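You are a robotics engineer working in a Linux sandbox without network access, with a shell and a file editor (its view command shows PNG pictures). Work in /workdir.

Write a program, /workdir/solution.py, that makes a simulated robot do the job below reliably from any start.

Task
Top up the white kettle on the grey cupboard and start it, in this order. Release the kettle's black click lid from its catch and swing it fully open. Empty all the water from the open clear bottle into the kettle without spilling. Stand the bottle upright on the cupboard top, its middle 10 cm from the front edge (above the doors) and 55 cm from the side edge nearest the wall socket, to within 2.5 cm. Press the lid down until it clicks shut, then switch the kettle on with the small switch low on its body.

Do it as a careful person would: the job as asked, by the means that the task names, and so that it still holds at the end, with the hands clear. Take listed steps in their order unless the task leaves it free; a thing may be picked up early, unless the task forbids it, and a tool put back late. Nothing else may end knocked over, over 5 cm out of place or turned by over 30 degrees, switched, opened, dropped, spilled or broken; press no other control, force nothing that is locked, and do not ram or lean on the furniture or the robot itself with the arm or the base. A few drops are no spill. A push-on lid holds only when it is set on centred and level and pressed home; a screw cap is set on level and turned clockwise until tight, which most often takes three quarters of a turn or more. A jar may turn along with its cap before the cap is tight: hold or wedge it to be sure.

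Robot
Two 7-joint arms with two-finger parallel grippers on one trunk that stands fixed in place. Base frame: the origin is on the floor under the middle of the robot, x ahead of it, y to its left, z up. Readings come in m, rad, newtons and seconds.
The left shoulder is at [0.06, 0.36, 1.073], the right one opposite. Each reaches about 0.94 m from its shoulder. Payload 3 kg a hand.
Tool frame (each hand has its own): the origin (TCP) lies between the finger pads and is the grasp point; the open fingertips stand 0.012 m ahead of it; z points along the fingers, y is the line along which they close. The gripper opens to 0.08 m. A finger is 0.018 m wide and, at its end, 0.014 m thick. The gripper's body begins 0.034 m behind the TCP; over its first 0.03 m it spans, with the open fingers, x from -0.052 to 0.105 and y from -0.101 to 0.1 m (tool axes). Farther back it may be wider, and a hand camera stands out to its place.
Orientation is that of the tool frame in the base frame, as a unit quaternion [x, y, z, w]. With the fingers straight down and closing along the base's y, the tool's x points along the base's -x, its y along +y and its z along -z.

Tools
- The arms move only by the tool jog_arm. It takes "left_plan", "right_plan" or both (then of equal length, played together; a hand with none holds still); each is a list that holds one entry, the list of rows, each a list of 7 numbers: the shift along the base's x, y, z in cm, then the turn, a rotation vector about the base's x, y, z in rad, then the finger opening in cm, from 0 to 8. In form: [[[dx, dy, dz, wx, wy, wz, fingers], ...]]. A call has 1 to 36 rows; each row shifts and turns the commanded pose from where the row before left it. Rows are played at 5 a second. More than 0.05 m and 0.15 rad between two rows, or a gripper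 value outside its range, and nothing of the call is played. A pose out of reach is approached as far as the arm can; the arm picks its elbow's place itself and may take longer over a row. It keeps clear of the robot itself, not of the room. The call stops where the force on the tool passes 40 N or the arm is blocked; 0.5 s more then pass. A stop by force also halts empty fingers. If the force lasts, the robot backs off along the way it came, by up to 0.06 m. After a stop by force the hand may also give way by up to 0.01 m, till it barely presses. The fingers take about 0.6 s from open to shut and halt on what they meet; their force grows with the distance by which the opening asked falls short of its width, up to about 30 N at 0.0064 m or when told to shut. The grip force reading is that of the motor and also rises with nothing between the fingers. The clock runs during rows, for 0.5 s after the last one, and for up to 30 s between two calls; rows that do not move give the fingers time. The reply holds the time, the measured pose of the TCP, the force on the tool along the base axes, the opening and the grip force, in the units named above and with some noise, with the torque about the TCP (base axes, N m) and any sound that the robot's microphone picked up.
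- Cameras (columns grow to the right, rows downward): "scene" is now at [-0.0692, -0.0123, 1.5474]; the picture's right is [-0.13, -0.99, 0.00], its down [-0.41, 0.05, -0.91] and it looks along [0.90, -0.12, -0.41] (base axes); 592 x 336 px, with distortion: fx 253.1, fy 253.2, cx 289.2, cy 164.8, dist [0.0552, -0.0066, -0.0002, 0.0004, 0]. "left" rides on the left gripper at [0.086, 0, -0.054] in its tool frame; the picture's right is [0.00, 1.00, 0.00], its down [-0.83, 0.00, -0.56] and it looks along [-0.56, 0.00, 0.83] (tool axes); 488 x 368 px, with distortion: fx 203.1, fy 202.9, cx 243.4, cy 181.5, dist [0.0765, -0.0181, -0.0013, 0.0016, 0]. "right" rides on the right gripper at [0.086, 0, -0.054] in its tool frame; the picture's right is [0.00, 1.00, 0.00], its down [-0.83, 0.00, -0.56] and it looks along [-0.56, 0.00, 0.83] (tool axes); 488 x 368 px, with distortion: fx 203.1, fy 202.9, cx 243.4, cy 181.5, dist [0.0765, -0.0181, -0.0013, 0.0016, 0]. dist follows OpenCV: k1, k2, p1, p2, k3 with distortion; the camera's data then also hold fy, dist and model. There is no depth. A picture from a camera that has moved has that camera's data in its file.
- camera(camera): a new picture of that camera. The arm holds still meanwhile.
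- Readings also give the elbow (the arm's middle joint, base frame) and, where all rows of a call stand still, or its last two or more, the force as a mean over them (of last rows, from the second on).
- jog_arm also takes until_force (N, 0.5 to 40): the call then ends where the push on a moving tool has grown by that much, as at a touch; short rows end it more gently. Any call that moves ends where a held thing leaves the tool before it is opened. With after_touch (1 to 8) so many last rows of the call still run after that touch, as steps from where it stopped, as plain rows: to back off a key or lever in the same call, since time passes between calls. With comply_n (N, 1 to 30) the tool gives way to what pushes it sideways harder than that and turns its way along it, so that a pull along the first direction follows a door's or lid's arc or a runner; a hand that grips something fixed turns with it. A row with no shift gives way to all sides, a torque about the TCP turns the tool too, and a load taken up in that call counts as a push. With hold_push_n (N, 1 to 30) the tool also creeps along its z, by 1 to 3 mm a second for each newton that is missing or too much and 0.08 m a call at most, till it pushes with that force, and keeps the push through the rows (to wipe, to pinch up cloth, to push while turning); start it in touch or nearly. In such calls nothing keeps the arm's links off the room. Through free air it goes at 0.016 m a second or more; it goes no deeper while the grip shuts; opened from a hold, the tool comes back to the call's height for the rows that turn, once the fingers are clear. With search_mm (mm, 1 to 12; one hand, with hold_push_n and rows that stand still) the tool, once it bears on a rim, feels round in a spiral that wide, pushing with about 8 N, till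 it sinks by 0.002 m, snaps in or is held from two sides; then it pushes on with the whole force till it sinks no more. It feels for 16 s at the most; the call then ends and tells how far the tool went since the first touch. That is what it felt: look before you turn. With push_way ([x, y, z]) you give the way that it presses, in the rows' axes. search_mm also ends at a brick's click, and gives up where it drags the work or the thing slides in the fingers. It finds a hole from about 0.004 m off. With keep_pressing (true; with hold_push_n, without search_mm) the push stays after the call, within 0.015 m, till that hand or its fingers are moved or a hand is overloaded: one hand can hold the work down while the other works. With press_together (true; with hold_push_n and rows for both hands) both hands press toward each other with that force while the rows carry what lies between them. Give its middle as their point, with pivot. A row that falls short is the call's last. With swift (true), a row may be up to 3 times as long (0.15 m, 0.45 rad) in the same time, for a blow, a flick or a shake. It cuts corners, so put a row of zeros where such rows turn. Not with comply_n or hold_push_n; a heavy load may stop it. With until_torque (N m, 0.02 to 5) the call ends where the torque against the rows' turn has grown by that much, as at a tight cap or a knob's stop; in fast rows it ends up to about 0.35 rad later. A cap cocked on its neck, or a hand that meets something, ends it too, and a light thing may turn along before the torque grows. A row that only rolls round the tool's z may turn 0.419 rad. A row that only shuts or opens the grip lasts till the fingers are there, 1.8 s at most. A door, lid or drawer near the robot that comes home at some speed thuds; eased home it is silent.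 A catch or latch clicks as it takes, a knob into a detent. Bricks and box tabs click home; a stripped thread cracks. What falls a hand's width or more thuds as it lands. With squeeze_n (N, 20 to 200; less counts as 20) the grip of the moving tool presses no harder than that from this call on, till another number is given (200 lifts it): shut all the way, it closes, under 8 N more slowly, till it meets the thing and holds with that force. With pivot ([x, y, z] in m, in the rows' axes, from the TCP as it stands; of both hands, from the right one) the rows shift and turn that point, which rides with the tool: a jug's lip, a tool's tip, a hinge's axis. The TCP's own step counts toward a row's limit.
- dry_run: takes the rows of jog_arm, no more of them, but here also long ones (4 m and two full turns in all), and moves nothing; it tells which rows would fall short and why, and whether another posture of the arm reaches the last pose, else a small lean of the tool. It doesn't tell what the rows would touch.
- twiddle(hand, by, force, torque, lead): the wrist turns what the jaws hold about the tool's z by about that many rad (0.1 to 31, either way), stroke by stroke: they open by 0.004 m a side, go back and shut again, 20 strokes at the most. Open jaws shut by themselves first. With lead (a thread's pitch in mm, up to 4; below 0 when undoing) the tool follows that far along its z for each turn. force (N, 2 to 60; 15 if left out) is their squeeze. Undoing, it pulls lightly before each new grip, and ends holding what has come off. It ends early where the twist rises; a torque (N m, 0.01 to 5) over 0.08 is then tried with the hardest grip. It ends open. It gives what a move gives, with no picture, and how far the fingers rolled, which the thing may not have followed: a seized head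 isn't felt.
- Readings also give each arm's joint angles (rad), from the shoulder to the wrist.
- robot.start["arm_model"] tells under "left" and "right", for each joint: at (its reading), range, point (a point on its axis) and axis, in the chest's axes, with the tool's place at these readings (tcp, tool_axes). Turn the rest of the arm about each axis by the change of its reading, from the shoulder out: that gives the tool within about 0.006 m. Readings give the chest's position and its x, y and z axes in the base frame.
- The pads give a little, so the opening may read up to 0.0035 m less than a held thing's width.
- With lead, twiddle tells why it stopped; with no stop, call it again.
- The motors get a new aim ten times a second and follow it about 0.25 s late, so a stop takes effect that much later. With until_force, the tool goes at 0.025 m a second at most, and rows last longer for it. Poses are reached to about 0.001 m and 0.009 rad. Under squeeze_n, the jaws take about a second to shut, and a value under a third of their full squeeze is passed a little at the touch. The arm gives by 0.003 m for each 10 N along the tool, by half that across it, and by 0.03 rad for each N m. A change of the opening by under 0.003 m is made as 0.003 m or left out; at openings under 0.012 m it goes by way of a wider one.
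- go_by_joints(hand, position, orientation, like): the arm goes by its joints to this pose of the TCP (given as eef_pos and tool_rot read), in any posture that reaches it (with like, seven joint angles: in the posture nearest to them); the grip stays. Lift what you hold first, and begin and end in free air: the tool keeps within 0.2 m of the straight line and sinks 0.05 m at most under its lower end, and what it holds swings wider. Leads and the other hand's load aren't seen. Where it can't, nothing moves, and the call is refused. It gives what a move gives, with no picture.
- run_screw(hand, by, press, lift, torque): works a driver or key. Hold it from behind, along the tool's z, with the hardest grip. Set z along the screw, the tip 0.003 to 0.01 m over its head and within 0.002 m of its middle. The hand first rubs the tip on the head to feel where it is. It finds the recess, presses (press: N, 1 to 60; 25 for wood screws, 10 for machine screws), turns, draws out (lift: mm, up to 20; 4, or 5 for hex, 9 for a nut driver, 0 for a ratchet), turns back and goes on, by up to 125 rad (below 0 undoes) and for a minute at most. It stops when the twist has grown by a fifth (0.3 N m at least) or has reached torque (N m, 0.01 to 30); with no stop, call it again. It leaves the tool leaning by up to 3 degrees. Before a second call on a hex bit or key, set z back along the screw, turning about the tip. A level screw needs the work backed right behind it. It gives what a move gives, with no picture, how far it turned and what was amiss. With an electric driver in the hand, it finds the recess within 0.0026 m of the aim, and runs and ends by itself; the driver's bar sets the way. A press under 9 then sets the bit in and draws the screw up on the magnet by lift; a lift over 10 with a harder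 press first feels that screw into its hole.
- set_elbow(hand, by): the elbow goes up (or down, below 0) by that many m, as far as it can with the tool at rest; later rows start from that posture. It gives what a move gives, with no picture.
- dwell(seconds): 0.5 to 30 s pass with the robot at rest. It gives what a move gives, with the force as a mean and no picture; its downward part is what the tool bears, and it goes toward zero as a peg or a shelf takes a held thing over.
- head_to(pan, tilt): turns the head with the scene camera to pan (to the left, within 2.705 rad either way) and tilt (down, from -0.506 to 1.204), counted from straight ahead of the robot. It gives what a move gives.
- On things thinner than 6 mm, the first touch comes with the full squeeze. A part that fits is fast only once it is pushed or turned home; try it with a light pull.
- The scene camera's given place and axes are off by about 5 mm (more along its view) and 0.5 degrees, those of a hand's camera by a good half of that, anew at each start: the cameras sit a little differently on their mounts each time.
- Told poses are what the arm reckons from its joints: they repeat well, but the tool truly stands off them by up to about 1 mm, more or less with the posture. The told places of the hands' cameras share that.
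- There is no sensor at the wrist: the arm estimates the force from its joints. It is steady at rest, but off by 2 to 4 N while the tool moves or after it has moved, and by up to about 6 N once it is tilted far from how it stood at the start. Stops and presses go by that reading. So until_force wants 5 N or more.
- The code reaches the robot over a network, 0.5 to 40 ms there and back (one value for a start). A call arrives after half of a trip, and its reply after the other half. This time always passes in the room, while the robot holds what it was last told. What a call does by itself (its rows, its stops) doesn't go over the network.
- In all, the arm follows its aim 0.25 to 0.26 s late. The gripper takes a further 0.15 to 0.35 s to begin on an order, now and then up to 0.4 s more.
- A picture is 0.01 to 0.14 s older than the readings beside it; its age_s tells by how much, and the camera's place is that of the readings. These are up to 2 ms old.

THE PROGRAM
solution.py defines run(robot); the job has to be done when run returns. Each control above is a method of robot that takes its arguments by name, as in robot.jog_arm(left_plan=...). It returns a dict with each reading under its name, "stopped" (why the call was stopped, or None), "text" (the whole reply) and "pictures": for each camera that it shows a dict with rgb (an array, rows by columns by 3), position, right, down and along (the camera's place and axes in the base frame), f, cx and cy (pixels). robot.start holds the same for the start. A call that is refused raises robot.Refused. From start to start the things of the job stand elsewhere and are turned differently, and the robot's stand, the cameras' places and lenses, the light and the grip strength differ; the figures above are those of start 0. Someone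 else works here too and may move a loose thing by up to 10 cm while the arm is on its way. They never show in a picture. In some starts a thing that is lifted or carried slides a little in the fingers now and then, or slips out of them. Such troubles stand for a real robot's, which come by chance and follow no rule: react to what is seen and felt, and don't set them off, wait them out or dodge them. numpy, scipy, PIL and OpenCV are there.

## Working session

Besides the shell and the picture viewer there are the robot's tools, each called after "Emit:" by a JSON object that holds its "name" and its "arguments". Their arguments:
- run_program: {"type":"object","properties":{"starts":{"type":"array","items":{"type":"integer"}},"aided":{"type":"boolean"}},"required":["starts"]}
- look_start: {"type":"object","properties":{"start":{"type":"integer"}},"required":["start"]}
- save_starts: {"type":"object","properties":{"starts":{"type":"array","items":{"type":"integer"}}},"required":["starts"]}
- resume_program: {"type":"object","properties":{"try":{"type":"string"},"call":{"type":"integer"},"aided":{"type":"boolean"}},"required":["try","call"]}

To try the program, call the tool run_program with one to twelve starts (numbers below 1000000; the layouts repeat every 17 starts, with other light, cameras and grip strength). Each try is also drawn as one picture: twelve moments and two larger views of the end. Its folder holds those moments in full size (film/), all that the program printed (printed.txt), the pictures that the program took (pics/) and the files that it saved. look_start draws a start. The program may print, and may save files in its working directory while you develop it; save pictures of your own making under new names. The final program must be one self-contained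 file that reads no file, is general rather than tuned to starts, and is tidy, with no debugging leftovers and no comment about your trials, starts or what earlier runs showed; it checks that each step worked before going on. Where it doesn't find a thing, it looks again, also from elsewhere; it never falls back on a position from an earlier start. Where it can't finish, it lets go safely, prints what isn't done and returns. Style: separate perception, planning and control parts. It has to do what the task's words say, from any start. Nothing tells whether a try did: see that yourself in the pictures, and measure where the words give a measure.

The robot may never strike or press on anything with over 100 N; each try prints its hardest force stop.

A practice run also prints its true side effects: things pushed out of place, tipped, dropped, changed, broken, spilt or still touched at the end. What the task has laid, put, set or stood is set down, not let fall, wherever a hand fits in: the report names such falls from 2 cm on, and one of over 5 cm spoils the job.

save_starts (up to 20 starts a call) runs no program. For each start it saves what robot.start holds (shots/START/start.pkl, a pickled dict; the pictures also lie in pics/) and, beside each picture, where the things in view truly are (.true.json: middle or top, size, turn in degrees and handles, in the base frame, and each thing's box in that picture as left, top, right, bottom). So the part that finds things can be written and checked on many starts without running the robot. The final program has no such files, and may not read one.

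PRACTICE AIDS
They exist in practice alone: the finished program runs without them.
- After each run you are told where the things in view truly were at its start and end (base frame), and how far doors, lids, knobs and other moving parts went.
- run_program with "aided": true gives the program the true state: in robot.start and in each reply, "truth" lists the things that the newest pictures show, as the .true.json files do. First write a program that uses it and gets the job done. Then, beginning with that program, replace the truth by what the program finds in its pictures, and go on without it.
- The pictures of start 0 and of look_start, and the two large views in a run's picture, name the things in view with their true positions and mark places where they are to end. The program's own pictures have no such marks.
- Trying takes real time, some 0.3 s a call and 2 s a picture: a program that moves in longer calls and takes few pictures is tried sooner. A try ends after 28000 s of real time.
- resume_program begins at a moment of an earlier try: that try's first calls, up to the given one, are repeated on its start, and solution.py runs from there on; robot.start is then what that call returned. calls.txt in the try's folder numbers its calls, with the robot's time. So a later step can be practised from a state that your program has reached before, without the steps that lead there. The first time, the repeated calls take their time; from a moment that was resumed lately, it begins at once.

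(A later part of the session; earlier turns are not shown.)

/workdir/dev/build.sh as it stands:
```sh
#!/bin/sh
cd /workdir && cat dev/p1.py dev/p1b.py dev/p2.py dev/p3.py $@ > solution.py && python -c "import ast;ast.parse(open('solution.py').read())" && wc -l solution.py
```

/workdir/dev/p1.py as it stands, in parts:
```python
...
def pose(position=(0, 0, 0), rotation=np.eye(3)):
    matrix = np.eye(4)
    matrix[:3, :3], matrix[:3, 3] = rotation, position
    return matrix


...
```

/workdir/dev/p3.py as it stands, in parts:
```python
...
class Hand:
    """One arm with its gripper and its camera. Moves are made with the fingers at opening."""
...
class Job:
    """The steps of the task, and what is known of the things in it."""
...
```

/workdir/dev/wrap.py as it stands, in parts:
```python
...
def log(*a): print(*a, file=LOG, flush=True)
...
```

View /tmp/e205.png

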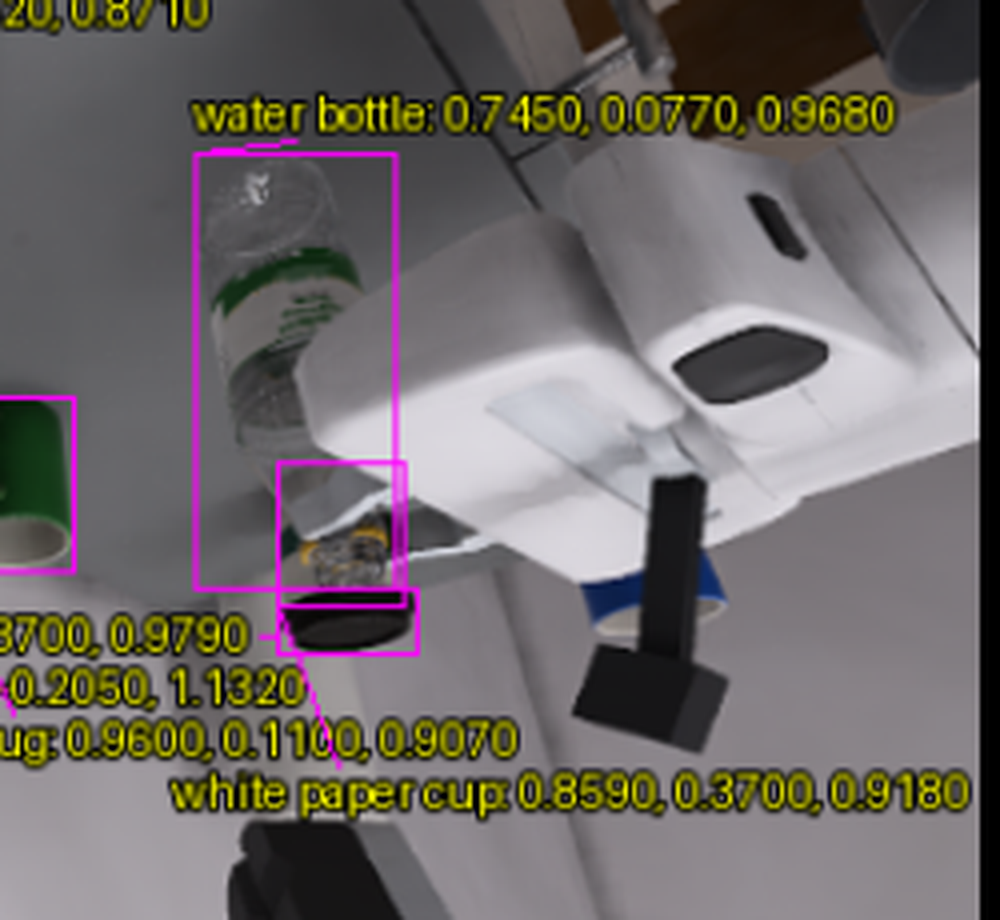

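```bash
cd /workdir
cat > dev/inject.py <<'EOF'


# ---- dev: look at the slip
def let_go(self):
    log('SLIPPED', self.left.pose[:3, 3], self.left.width)
    for i in range(2):
        for c in ('right', 'left'):
            r = self.robot.camera(camera=c); log([t for t in r.get('truth', []) if 'bottle' in str(t)])
        log(self.robot.dwell(seconds=1)['text'])
Job.let_go = let_go
_read2 = Hand.read
def read(self, l):
    _read2(self, l)
    if l['stopped'] and 'left the' in l['stopped']: log(l['text'])
Hand.read = read
EOF
dev/build.sh dev/wrap.py dev/inject.py; sed -n '/^def find_slide/,/^def [a-z_]*(.*$/p' dev/p1b.py; grep -n "^def \|^class " dev/p1.py dev/p1b.py
```

```text
1135 solution.py
def find_slide(picture, expected):
    """How far a held bottle has slid along its axis from its expected pose, if it is seen."""
    sideways = np.arange(-0.008, 0.0081, 0.002)
    feet = grid(sideways, sideways, np.arange(-0.06, 0.03, 0.001))
    foot = find_ring([picture], expected, feet, (0.003, 0.003, 0.01))
    if foot is None:
        return None
    eye = local(expected, picture.position) - RING_HEIGHT * UP
    sight = foot - eye
    return eye[2] - sight[2] * (eye[:2] @ sight[:2]) / (sight[:2] @ sight[:2])
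dev/p1.py:19:def pose(position=(0, 0, 0), rotation=np.eye(3)):
dev/p1.py:25:def turn(axis, angle):
dev/p1.py:29:def about(point, axis, angle):
dev/p1.py:35:def apply(frame, points):
dev/p1.py:39:def local(frame, points):
dev/p1.py:43:def bearing(vector):
dev/p1.py:47:def polar(radius, angle, height=0.0):
dev/p1.py:52:def circles(*rings, count=36):
dev/p1.py:57:def grid(xs, ys, zs):
dev/p1.py:61:def rod(start, end, radius):
dev/p1.py:115:class Picture:
dev/p1.py:163:def sample(layer, pixels, order=1):
dev/p1.py:169:def outline(picture, corners):
dev/p1.py:187:def nearest_rise(layer, pixels, normals, reach, least=8.0):
dev/p1.py:202:def fit_outlines(model, pictures, guess, spread, reaches):
dev/p1.py:240:class PadModel:
dev/p1.py:262:def measure_mount(data, opening):
dev/p1.py:274:class Kettle:
dev/p1.py:299:class KettleModel:
dev/p1.py:317:def kettle_likeness(picture, spots):
dev/p1.py:334:def kettle_heading(pictures, foot):
dev/p1.py:348:def find_kettle(pictures, lid_angle=0.0):
dev/p1.py:361:def lid_stands_up(picture, kettle):
dev/p1.py:369:def track_kettle(picture, kettle, doubt):
dev/p1b.py:3:def lamp_lit(picture, kettle):
dev/p1b.py:14:def rectified(picture, frame, xs, ys, solids=()):
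dev/p1b.py:21:def find_front_edge(picture, kettle):
dev/p1b.py:37:def find_side_edge(picture, frame, kettle):
dev/p1b.py:58:def find_clutter(picture, spot, bottle):
dev/p1b.py:71:class RingModel:
dev/p1b.py:89:def ring_likeness(picture, frame, feet):
dev/p1b.py:105:def find_ring(pictures, frame, feet, spread):
dev/p1b.py:117:def find_standing_bottle(pictures, frame, depth, width):
dev/p1b.py:124:def find_slide(picture, expected):
```

Emit:
{"name": "run_program", "arguments": {"starts": [205], "aided": true}}

```text
start 205: the program ran to its end; ended at 179 s after 104 calls; force stops 0; side effects: none; picture: runs/031_start205/film.png
truly, at the start (base frame, m): kettle lid middle [0.861, -0.155, 1.075], turned to -0.0 degrees (shut 0.0, open 82.0); water bottle middle [0.73, 0.073, 0.966], turned -39.0 degrees; kettle middle [0.86, -0.183, 0.974], turned -90.0 degrees; drinks cupboard top top [0.877, 0.15, 0.86], turned -90.0 degrees; kettle switch middle [0.763, -0.207, 0.898], turned to 0.0 degrees (shut 0.0, open 14.0)
truly, at the end (base frame, m): kettle lid middle [0.862, -0.156, 1.075], turned to -0.0 degrees (shut 0.0, open 82.0); water bottle middle [0.764, 0.199, 0.966], turned -29.0 degrees; kettle middle [0.861, -0.184, 0.974], turned -91.0 degrees; drinks cupboard top top [0.877, 0.15, 0.86], turned -90.0 degrees; kettle switch middle [0.765, -0.205, 0.888], turned to 14.0 degrees (shut 0.0, open 14.0); kettle base middle [0.86, -0.152, 0.871], turned -90.0 degrees; teaspoon middle [0.699, 0.28, 0.867], turned 110.0 degrees; cup lid middle [0.859, 0.37, 0.979], turned -90.0 degrees; lid middle [0.779, 0.25, 0.866], turned 90.0 degrees; kettle cord middle [1.007, -0.241, 0.9]; kettle plug middle [1.072, -0.29, 0.99], turned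 -90.0 degrees; white paper cup middle [0.859, 0.37, 0.918], turned -90.0 degrees
truly, parts that move: kettle lid turns from 0 (shut) to 82 (open) degrees: -0 at the start, -0 to 82 on the way, -0 at the end; kettle switch turns from 0 (shut) to 14 (open) degrees: 0 at the start, 0 to 14 on the way, 14 at the end
Done: the kettle is topped up, shut and switched on, and the bottle stands at its place.
```

```bash
cd /workdir; cp dev/final_v4.py solution.py; d=$(ls -t runs | head -1); echo $d; tail -70 runs/$d/log.txt | cut -c1-220; cat dev/p1b.py
```

```text
031_start205
reach_bottle<pick_up_bottle<empty_bottle t 45.8 l [0.726, 0.0731, 0.9395] F [-1.4, -0.7, 0.2] w 0.08 0.0 q [0.7, 0.6, -0.1, 1.9, -2.4, 1.0, -0.4]  
set_fingers<lift_bottle<pick_up_bottle t 48.0 l [0.7258, 0.0735, 0.9397] F [-1.5, -0.5, 0.4] w 0.0597 15.7 q [0.7, 0.6, -0.1, 1.9, -2.4, 1.0, -0.3]  
lift_bottle<pick_up_bottle<empty_bottle t 49.8 l [0.7261, 0.0736, 0.9693] F [-1.8, -0.6, -4.6] w 0.0597 15.5 q [0.7, 0.5, -0.2, 1.9, -2.4, 1.0, -0.4]  
   * find_slide -0.0025 met 0.89 0.0s
carry_bottle<lift_bottle<pick_up_bottle t 51.6 l [0.7259, 0.0734, 1.0617] F [-0.9, 1.1, -4.5] w 0.0597 15.8 q [0.7, 0.4, -0.2, 2.0, -2.3, 0.9, -0.5]  
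   * track_kettle [ 0.8608 -0.1533  0.8586 89.1851 82.27  ] met 0.88 0.4s
carry_bottle<pour<empty_bottle t 54.2 l [0.8052, 0.0404, 1.1301] F [-1.5, -0.1, -4.8] w 0.0597 15.8 q [0.6, 0.5, -0.2, 1.6, -2.1, 0.7, -0.8]  
   * track_kettle [ 0.8611 -0.1532  0.8587 89.1903 82.2498] met 0.87 0.4s
pour<empty_bottle t 58.4 l [0.8447, -0.0597, 1.16] F [-0.8, 0.4, -3.9] w 0.0598 16.4 q [0.6, 0.8, -0.1, 1.0, -1.8, 0.7, -1.6]  
   * find_slide -0.0073 met 1.0 0.0s
   * track_kettle [ 0.8612 -0.1532  0.8587 89.1648 82.2615] met 0.89 0.4s
pour<empty_bottle t 65.7 l [0.8391, -0.0172, 1.1644] F [-2.1, 0.1, -4.5] w 0.0599 16.0 q [0.7, 0.7, -0.2, 1.2, -1.9, 0.7, -2.0]  
   * find_slide -0.0067 met 1.0 0.0s
   * track_kettle [ 0.8612 -0.1532  0.8587 89.1166 82.3038] met 0.86 0.4s
pour<empty_bottle t 71.1 l [0.8379, -0.0074, 1.1375] F [0.1, -0.2, -4.4] w 0.0599 15.8 q [0.7, 0.7, -0.2, 1.3, -1.9, 0.7, -2.1]  
   * find_slide -0.0067 met 1.0 0.0s
   * track_kettle [ 0.8612 -0.1533  0.8587 89.125  82.2756] met 0.87 0.4s
pour<empty_bottle t 77.2 l [0.8376, -0.0017, 1.0943] F [-1.0, 0.8, -5.0] w 0.0599 16.1 q [0.7, 0.7, -0.3, 1.3, -2.0, 0.7, -2.1]  
   * find_slide -0.0068 met 1.0 0.0s
   * track_kettle [ 0.8612 -0.1533  0.8587 89.1768 82.2435] met 0.86 0.4s
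pour<empty_bottle t 82.1 l [0.8369, -0.002, 1.1066] F [-0.7, 1.1, -4.1] w 0.0599 17.0 q [0.7, 0.7, -0.3, 1.3, -2.0, 0.7, -2.3]  
   * find_slide -0.0062 met 0.9 0.0s
   * track_kettle [ 0.8611 -0.1532  0.8587 89.1789 82.2178] met 0.86 0.4s
pour<empty_bottle t 87.0 l [0.8368, -0.0061, 1.118] F [-0.5, 0.4, -2.4] w 0.0598 16.4 q [0.7, 0.7, -0.3, 1.3, -1.9, 0.7, -2.5]  
   * find_slide -0.0065 met 0.9 0.0s
   * track_kettle [ 0.8612 -0.1533  0.8587 89.1751 82.1174] met 0.87 0.4s
pour<empty_bottle t 91.9 l [0.8391, -0.0151, 1.1372] F [-1.3, -0.7, -1.3] w 0.0595 15.5 q [0.7, 0.7, -0.3, 1.2, -1.9, 0.7, -2.8]  
   * find_slide -0.0063 met 1.0 0.0s
   * track_kettle [ 0.8612 -0.1532  0.8588 89.156  82.1467] met 0.86 0.4s
pour<empty_bottle t 96.8 l [0.8404, -0.0278, 1.157] F [-0.7, 0.2, -0.5] w 0.0595 15.3 q [0.7, 0.7, -0.3, 1.2, -1.8, 0.7, -3.0]  
   * find_slide -0.0063 met 1.0 0.0s
   * track_kettle [ 0.8613 -0.1532  0.8587 89.1866 82.1202] met 0.88 0.3s
pour<empty_bottle t 101.6 l [0.8418, -0.0397, 1.1758] F [-1.3, 0.9, 0.0] w 0.0595 15.1 q [0.7, 0.8, -0.3, 1.1, -1.8, 0.7, -3.3]  
weight<pour<empty_bottle t 104.1 l [0.8417, -0.0397, 1.1759] F [-1.2, 1.0, 0.0] w 0.0595 15.4 q [0.7, 0.8, -0.3, 1.1, -1.8, 0.7, -3.3]  
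weight<pour<empty_bottle t 106.6 l [0.8417, -0.0397, 1.1759] F [-1.3, 0.9, 0.0] w 0.0595 15.5 q [0.7, 0.8, -0.3, 1.1, -1.8, 0.7, -3.3]  
tip_back<empty_bottle t 113.6 l [0.8056, 0.0381, 1.131] F [-1.4, -0.7, -1.1] w 0.0595 15.1 q [0.6, 0.5, -0.2, 1.6, -2.1, 0.7, -0.8]  
   * free_spot [0.7622 0.199  0.8593] met  0.0s
carry_bottle<stand_bottle<place_bottle t 116.9 l [0.7592, 0.1984, 1.0054] F [-1.3, -0.1, -0.9] w 0.0595 15.3 q [0.6, 0.5, -0.2, 2.0, -2.3, 1.0, -0.4]  
push<push_down<lower_bottle t 122.5 l [0.7598, 0.1981, 0.9492] F [-0.6, 0.3, 0.8] w 0.0595 15.1 q [0.6, 0.6, -0.2, 2.0, -2.4, 1.0, -0.3] stopped in row 25 (left hand): the force 
   * find_slide -0.0124 met 0.89 0.0s
set_fingers<release_bottle<stand_bottle t 123.9 l [0.7598, 0.198, 0.9492] F [-0.9, 0.1, 0.1] w 0.0625 0.0 q [0.6, 0.6, -0.2, 2.0, -2.4, 1.0, -0.3]  
set_fingers<release_bottle<stand_bottle t 125.1 l [0.7598, 0.1981, 0.9492] F [-0.9, 0.1, 0.2] w 0.0655 0.1 q [0.6, 0.6, -0.2, 2.0, -2.4, 1.0, -0.3]  
set_fingers<release_bottle<stand_bottle t 126.4 l [0.7598, 0.198, 0.9492] F [-0.9, 0.1, 0.2] w 0.0696 0.0 q [0.6, 0.6, -0.2, 2.0, -2.4, 1.0, -0.3]  
set_fingers<release_bottle<stand_bottle t 127.5 l [0.7598, 0.198, 0.9492] F [-0.9, 0.2, 0.2] w 0.0796 0.0 q [0.6, 0.6, -0.2, 2.0, -2.4, 1.0, -0.3]  
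withdraw_left<stand_bottle<place_bottle t 129.6 l [0.6534, 0.1681, 0.9786] F [-0.6, -0.2, -0.5] w 0.0796 0.0 q [0.7, 0.3, -0.2, 2.3, -2.3, 1.2, -0.4]  
search_bottle<place_bottle t 132.0 l [0.6063, 0.2004, 1.241] F [-1.9, -0.9, 0.5] w 0.0796 0.1 q [0.6, -0.3, -0.2, 2.3, -1.7, 0.5, -1.3]  
   * find_standing_bottle [0.7627 0.1992 0.8593] met 0.84 0.7s
   * find_clutter 194 met  0.0s
search_kettle<close_lid t 134.5 r [0.6477, -0.2501, 1.3059] F [-1.4, 0.5, -1.7] w 0.08 0.0 q [-1.8, 0.3, 2.1, 1.8, -0.1, 1.0, -0.5]  
search_kettle<close_lid t 137.0 r [0.4499, -0.25, 1.4002] F [0.2, 0.5, -1.1] w 0.08 0.2 q [-2.0, 0.4, 2.6, 1.5, -0.2, 1.9, 0.5]  
take_posture<search_kettle<close_lid t 141.7 r [0.4504, -0.2503, 1.4001] F [-0.5, 0.5, -2.8] w 0.08 0.0 q [0.1, -0.3, 0.2, 1.5, 0.0, 1.9, 0.2]  
   * find_kettle [ 0.8621 -0.1528  0.8556 89.0074 82.2379] met 0.84 1.5s
search_kettle<close_lid t 147.3 r [0.7399, -0.1686, 1.1959] F [0.2, -0.1, -1.8] w 0.08 0.2 q [0.1, 0.3, 0.2, 1.5, -0.1, 1.0, 0.2]  
   * track_kettle [ 0.8606 -0.1532  0.859  88.9326 81.2663] met 0.88 0.3s
take_knob<close_lid t 152.1 r [0.8231, -0.2726, 1.1713] F [-3.0, 0.0, -0.5] w 0.08 0.0 q [-0.1, 0.4, 0.2, 1.6, 1.4, 0.8, -0.1]  
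   * track_kettle [ 0.8614 -0.1523  0.8583 89.214  82.1433] met 0.82 0.3s
take_knob<close_lid t 154.2 r [0.8607, -0.2291, 1.1508] F [-4.0, 0.1, -0.5] w 0.0503 0.0 q [-0.1, 0.5, 0.2, 1.4, 1.4, 0.7, -0.0]  
set_fingers<take_knob<close_lid t 155.9 r [0.8607, -0.2294, 1.1513] F [-4.8, -0.5, 1.9] w 0.0229 22.7 q [-0.1, 0.5, 0.2, 1.4, 1.4, 0.7, -0.0]  
guide<close_lid t 160.3 r [0.8629, -0.1436, 1.1094] F [0.1, 0.0, -0.2] w 0.0229 22.6 q [0.6, 0.7, -0.4, 1.1, 0.0, 0.9, 0.7]  
push<push_down<close_lid t 162.7 r [0.8629, -0.1409, 1.1] F [-1.4, 0.0, 0.5] w 0.0229 22.8 q [0.6, 0.8, -0.4, 1.1, 0.0, 0.8, 0.7] stopped in row 9 (right hand): the force CLICK
set_fingers<leave_knob<close_lid t 164.3 r [0.8626, -0.1425, 1.0997] F [-1.2, 2.1, 2.5] w 0.0497 0.1 q [0.6, 0.7, -0.4, 1.1, 0.0, 0.8, 0.7]  
leave_knob<close_lid t 165.8 r [0.8328, -0.1361, 1.1511] F [0.0, -0.6, -0.5] w 0.0498 0.1 q [0.6, 0.6, -0.5, 1.2, -0.0, 0.9, 0.8]  
   * track_kettle [ 0.8605 -0.1526  0.8593 89.0054  0.2268] met 0.89 0.4s
switch_on t 169.6 r [0.7233, -0.2299, 0.976] F [-0.4, 1.6, -0.7] w 0.0 3.9 q [0.3, 0.3, -0.1, 2.0, 0.6, 0.3, -0.8]  
   * track_kettle [ 0.8609 -0.153   0.8596 90.2768  0.    ] met 0.83 0.3s
switch_on t 171.7 r [0.7573, -0.2128, 0.929] F [-1.1, -0.5, -0.2] w 0.0 4.8 q [0.3, 0.5, -0.1, 1.9, 0.7, 0.3, -0.9]  
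push<push_down<switch_on t 174.9 r [0.7576, -0.2136, 0.9035] F [-1.2, -0.3, 0.1] w 0.0 4.6 q [0.3, 0.6, -0.1, 1.9, 0.7, 0.3, -0.9] stopped in row 13 (right hand): the forc CLICK
switch_on t 177.0 r [0.7244, -0.2325, 0.9767] F [-0.8, 1.4, -1.4] w 0.0 4.5 q [0.3, 0.3, -0.1, 2.0, 0.6, 0.3, -0.9]  
   * lamp_lit 1.0 met  0.0s
switch_on t 179.0 r [0.655, -0.273, 1.1262] F [-0.3, 0.7, -0.5] w 0.0 4.9 q [0.3, -0.1, -0.2, 2.2, 0.4, 0.6, -0.7]  


def lamp_lit(picture, kettle):
    """Whether the lamp on the black switch paddle shines."""
    patch = grid(np.linspace(0.102, 0.12, 19), np.linspace(-0.007, 0.007, 15), (0.033,))
    pixels = picture.project(apply(kettle.frame, patch @ turn(UP, SWITCH_BEARING).T))
    tones = sample(picture.grey, pixels)
    return picture.shows(pixels).all() and tones.max() > np.median(tones) + 70


# ---- The cupboard top ----------------------------------------------------------------
# Its frame has x pointing away from the front edge and y along that edge to the left.

def rectified(picture, frame, xs, ys, solids=()):
    """The colours on a level plane at these x (rows) and y (columns), and which are in view."""
    pixels = picture.project(apply(frame, grid(xs, ys, (0,)))).reshape(len(xs), len(ys), 2)
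    colours = np.stack([sample(picture.rgb[..., c], pixels) for c in range(3)], -1)
    return colours, picture.shows(pixels) & ~picture.covered(pixels, solids)


def find_front_edge(picture, kettle):
    """A frame on the top's front edge, found by the thin dark gap between it and the doors."""
    xs, ys = np.arange(-0.35, -0.09, 0.001), np.arange(-0.15, 0.6, 0.01)
    best, found = 0.03, None
    for heading in np.arange(-30, 30.1, 0.5):
        frame = pose(kettle.foot, turn(UP, heading))
        colours, seen = rectified(picture, frame, xs, ys)
        shade = np.log(colours.mean(axis=2) + 8)
        groove = (np.minimum(shade[:-12], shade[12:]) - shade[6:-6]).clip(-0.1, 0.4)
        seen = seen[:-12] & seen[12:]
        depth = np.sum(groove * seen, axis=1) / np.maximum(seen.sum(axis=1), len(ys) / 2)
        if depth.max() > best:
            best, found = depth.max(), frame @ pose((xs[6 + depth.argmax()] + DOOR_GAP / 2, 0, 0))
    return found


def find_side_edge(picture, frame, kettle):
    """Slide a frame on the front edge to the corner at the kettle's end of the cupboard.

    The kettle hangs on a short cord, so this is the end of the wall socket. Also returns the
    sign of y toward the other end.
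    """
    middle, xs = local(frame, kettle.foot)[1], np.arange(0.03, 0.35, 0.005)
    best, found = 0.04, None
    for inward in (1, -1):
        ys = middle - inward * np.arange(0.1, 0.35, 0.001)
        colours, seen = rectified(picture, frame, xs, ys, kettle.solids())
        shade = np.log(cv2.blur(colours, (3, 3)) + 8)
        steps = np.linalg.norm(shade[:, 6:] - shade[:, :-6], axis=2)
        seen = seen[:, 6:] & seen[:, :-6]
        for y, step, usable in zip(ys[3:-3], steps.T, seen.T):
            strength = np.percentile(step[usable], 20) if usable.sum() >= 25 else 0
            if strength > best:
                best, found = strength, (frame @ pose((0, y, 0)), inward)
    return found


def find_clutter(picture, spot, bottle):
    """Points round a spot on the top where something other than the bottle lies."""
    xs = np.arange(-0.06, 0.061, 0.002)
    colours, seen = rectified(picture, pose(spot), xs, xs, [circles((0.04, -0.005), (0.04, 0.22)) + bottle])
    if seen.mean() < 0.2:
        return np.empty((0, 3))
    shade = np.log(colours + 8)
    odd = np.linalg.norm(shade - np.median(shade[seen], axis=0), axis=2) > 0.35
    return spot + grid(xs, xs, (0,))[(odd & seen).ravel()]


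# ---- The bottle ----------------------------------------------------------------------

class RingModel:
    """The near half of the bottle's yellow ring. Values: where its foot is in a frame."""
    fewest_points = 8

    def __init__(self, frame):
        self.frame = frame

    def solids(self, values):
        return [apply(self.frame, RING + values)]

    def layer(self, picture, part):
        return -picture.yellow

    def bare(self, picture, values, part, points, beside):
        toward = polar(1, bearing(local(self.frame, picture.position) - values))
        return (local(self.frame, points) - values) @ toward > -0.3 * RING_RADIUS


def ring_likeness(picture, frame, feet):
    """How well a bottle's ring fits the picture for each place of its foot in the frame."""
    eye = local(frame, picture.position) - feet - RING_HEIGHT * UP
    margin = 0.0015 + 1.5 * np.linalg.norm(eye, axis=1, keepdims=True) / picture.focal[0]

    def tones(radius, angles, rise):
        points = feet[:, None] + polar(radius, bearing(eye)[:, None] + angles, RING_HEIGHT + rise)
        pixels = picture.project(apply(frame, points))
        return sample(picture.yellow, pixels).clip(0, 50) * picture.shows(pixels)

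    ring = tones(RING_RADIUS - 0.001, np.linspace(-80, 80, 7), 0)
    ends = tones(RING_RADIUS + margin, (-90, 90), 0)
    under = tones(RING_RADIUS + 0.004, (-40, 0, 40), -0.008)
    return (ring.mean(axis=1) + ring.min(axis=1)) / 2 - np.c_[ends, under].max(axis=1)


def find_ring(pictures, frame, feet, spread):
    """The bottle's foot in a frame with z along the bottle; None if its ring isn't seen."""
    likeness = np.array([ring_likeness(picture, frame, feet) for picture in pictures])
    best = likeness.clip(0).sum(axis=0).argmax()
    pictures = [picture for picture, like in zip(pictures, likeness[:, best]) if like > 12]
    for count in range(len(pictures), 0, -1):  # where the pictures disagree, the first decides
        foot, met = fit_outlines(RingModel(frame), pictures[:count], feet[best], spread, (6, 4, 3, 2))
        if met > 0.6:
            return foot
    return None


def find_standing_bottle(pictures, frame, depth, width):
    """The foot of the upright bottle, within this depth and width round a frame on the top."""
    xs, ys = (np.arange(-size / 2, size / 2, 0.0025) for size in (depth, width))
    foot = find_ring(pictures, frame, grid(xs, ys, (-0.002, 0, 0.002)), (0.01, 0.01, 0.0015))
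    return None if foot is None else apply(frame, foot * (1, 1, 0))


def find_slide(picture, expected):
    """How far a held bottle has slid along its axis from its expected pose, if it is seen."""
    sideways = np.arange(-0.008, 0.0081, 0.002)
    feet = grid(sideways, sideways, np.arange(-0.06, 0.03, 0.001))
    foot = find_ring([picture], expected, feet, (0.003, 0.003, 0.01))
    if foot is None:
        return None
    eye = local(expected, picture.position) - RING_HEIGHT * UP
    sight = foot - eye
    return eye[2] - sight[2] * (eye[:2] @ sight[:2]) / (sight[:2] @ sight[:2])
```

```bash
cd /workdir; sed -n 1,165p dev/p1.py
```

```text
"""Top up the kettle from the bottle and switch it on.

The right hand works the kettle's lid and switch and lends its camera while the left hand
carries the bottle. Lengths are in metres and angles in degrees; poses are 4 x 4 matrices
in the robot's base frame.
"""
import cv2
import numpy as np
from scipy.ndimage import map_coordinates
from scipy.spatial.transform import Rotation

# ======================================================================================
# Geometry
# ======================================================================================

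UP = np.array([0.0, 0.0, 1.0])


def pose(position=(0, 0, 0), rotation=np.eye(3)):
    matrix = np.eye(4)
    matrix[:3, :3], matrix[:3, 3] = rotation, position
    return matrix


def turn(axis, angle):
    return Rotation.from_rotvec(np.asarray(axis, float) * np.radians(angle)).as_matrix()


def about(point, axis, angle):
    """The motion that turns things round an axis through a point."""
    rotation = turn(axis, angle)
    return pose(point - rotation @ point, rotation)


def apply(frame, points):
    return np.asarray(points, float) @ frame[:3, :3].T + frame[:3, 3]


def local(frame, points):
    return (np.asarray(points, float) - frame[:3, 3]) @ frame[:3, :3]


def bearing(vector):
    return np.degrees(np.arctan2(vector[..., 1], vector[..., 0]))


def polar(radius, angle, height=0.0):
    angle = np.radians(angle)
    return np.stack(np.broadcast_arrays(radius * np.cos(angle), radius * np.sin(angle), height), -1)


def circles(*rings, count=36):
    """Points on level circles round the z axis, each given as (radius, height)."""
    return np.vstack([polar(r, np.arange(count) * 360 / count, z) for r, z in rings])


def grid(xs, ys, zs):
    return np.stack(np.meshgrid(xs, ys, zs, indexing="ij"), -1).reshape(-1, 3)


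def rod(start, end, radius):
    latitudes = np.radians(np.arange(-75, 76, 30))
    ball = circles(*zip(radius * np.cos(latitudes), radius * np.sin(latitudes)), count=12)
    return np.vstack([ball + start, ball + end])


# ======================================================================================
# Shapes, each in the frame of its own thing
# ======================================================================================

# The hand, in the tool frame. A pad's y counts outward from its gripping face.
FULL_OPENING = 0.08
CAMERA_MOUNT = pose((0.086, 0, -0.054), turn((0, 1, 0), -34.23) @ turn(UP, 90))
PAD = np.array([(9, 9.4, 9.8), (9, -1.3, 9.7), (-5, -0.1, 11.7), (-9, 0.6, 10.9),
                (-9, 0.3, -4.8), (-9, 8.6, -5), (9, 9.5, -4.3)]) / 1000
FINGER = grid((-0.012, 0.012), (-0.003, 0.017), (-0.007, 0.013))
KNUCKLE = grid((-0.012, 0.012), (0.015, 0.05), (-0.036,))
HAND = np.vstack([
    grid(np.linspace(-0.034, 0.032, 7), np.linspace(-0.104, 0.104, 21), np.linspace(-0.13, -0.034, 6)),
    grid((0.064, 0.085, 0.106), (-0.021, 0, 0.021), (-0.08, -0.057, -0.034)),
    grid((-0.009, 0.009), (-0.055, 0.055), (-0.034, -0.011, 0.012))])

# The kettle: the origin lies on the cupboard top under its middle, x points to the spout.
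RIM_HEIGHT = 0.212
HINGE, HINGE_AXIS, LID_OPEN = np.array([-0.062, 0, 0.215]), np.array([0.0, -1, 0]), 82.0
KNOB = np.array([0.013, 0, 0.240])
KNOB_WIDTH = 0.023
SWITCH_BEARING, SWITCH_RADIUS, SWITCH_HEIGHT = 120.0, 0.1185, 0.042
HANDLE = np.array([(-72, 0, 50), (-109, 0, 59), (-127, 0, 78.5), (-122, 0, 178),
                   (-104, 0, 195), (-62, 0, 193.5)]) / 1000
BODY = circles((0.079, 0.0315), (0.063, 0.2))
BASE = circles((0.09, 0), (0.09, 0.0205))
PADDLE = grid((0.095, 0.125), (-0.012, 0.012), (0.032, 0.041)) @ turn(UP, SWITCH_BEARING).T
BLACK_PARTS = [BASE, PADDLE] + [rod(a, b, 0.0115) for a, b in zip(HANDLE, HANDLE[1:])]
LID_PARTS = [
    np.minimum(circles((0.0545, 0.2085), (0.0587, 0.212), (0.0587, 0.2163), (0.04, 0.2222)),
               (0.0416, 1, 1)),
    circles((0.0117, 0.2336), (0.0117, 0.2392), (0.0097, 0.2413), count=16) + (0.0125, 0, 0),
    circles((0.0057, 0.22), (0.0057, 0.2336), count=8) + (0.0125, 0, 0)]

# The bottle: the origin lies in the middle of its foot. A yellow ring sits under its mouth.
BOTTLE_RADIUS, BOTTLE_HEIGHT, MOUTH_RADIUS = 0.032, 0.213, 0.0125
BOTTLE_PROFILE = [(BOTTLE_RADIUS, 0), (BOTTLE_RADIUS, 0.13), (0.014, 0.19), (0.0135, BOTTLE_HEIGHT)]
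RING_RADIUS, RING_HEIGHT = 0.0153, 0.2
RING = circles((RING_RADIUS, RING_HEIGHT - 0.002), (RING_RADIUS, RING_HEIGHT + 0.002))

# The cupboard: seen from above, a thin gap shows between its top and its doors.
TOP_DEPTH, DOOR_GAP = 0.42, 0.006


# ======================================================================================
# Perception
# ======================================================================================

class Picture:
    """A picture with its camera's geometry. For a hand's camera, opening places the fingers."""

    def __init__(self, data, opening=None, mount_error=np.eye(4)):
        self.rgb = np.asarray(data["rgb"], np.float32)
        self.grey = self.rgb.mean(axis=2)
        self.focal = np.array([data["f"], data.get("fy", data["f"])])
        self.centre = np.array([data["cx"], data["cy"]])
        self.distortion = np.array(data.get("dist", np.zeros(5)), float)
        told = pose(data["position"], np.column_stack([data["right"], data["down"], data["along"]]))
        self.pose = told @ mount_error
        self.position = self.pose[:3, 3]
        self.tool, self.opening = told @ np.linalg.inv(CAMERA_MOUNT), opening

        balanced = self.rgb / np.median(self.rgb / (self.grey[..., None] + 1), axis=(0, 1))
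        red, green, blue = np.moveaxis(balanced, 2, 0)
        self.yellow = 255 * (np.minimum(red, green) - blue) / (red + green + 20)

    def flatten(self, points):
        """Where a lens without distortion would show the points, in focal lengths."""
        points = local(self.pose, points)
        return np.clip(points[..., :2] / np.maximum(points[..., 2:], 0.005), -50, 50)

    def project(self, points):
        x, y = np.moveaxis(np.clip(self.flatten(points), -1.6, 1.6), -1, 0)
        k1, k2, p1, p2, k3 = self.distortion
        r = x * x + y * y
        scale = 1 + r * (k1 + r * (k2 + r * k3))
        return self.centre + self.focal * np.stack(
            [x * scale + 2 * p1 * x * y + p2 * (r + 2 * x * x),
             y * scale + 2 * p2 * x * y + p1 * (r + 2 * y * y)], -1)

    def covered(self, pixels, solids):
        """Which pixels show one of these convex solids."""
        mask = np.zeros(self.grey.shape, np.uint8)
        for points in solids:
            cv2.fillConvexPoly(mask, cv2.convexHull(self.project(points).round().astype(np.int32)), 1)
        return sample(mask, pixels, order=0) > 0

    def shows(self, pixels):
        """Which pixels lie in the picture and are not hidden by the camera's own hand."""
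        within = np.all((pixels >= 2) & (pixels <= np.array(self.grey.shape[::-1]) - 3), axis=-1)
        if self.opening is None:
            return within
        finger = np.vstack([FINGER, KNUCKLE]) + (0, self.opening / 2, 0)
        return within & ~self.covered(pixels, [apply(self.tool, finger * (1, s, 1)) for s in (-1, 1)])


def sample(layer, pixels, order=1):
    return map_coordinates(layer, [pixels[..., 1], pixels[..., 0]], order=order, mode="nearest")
```

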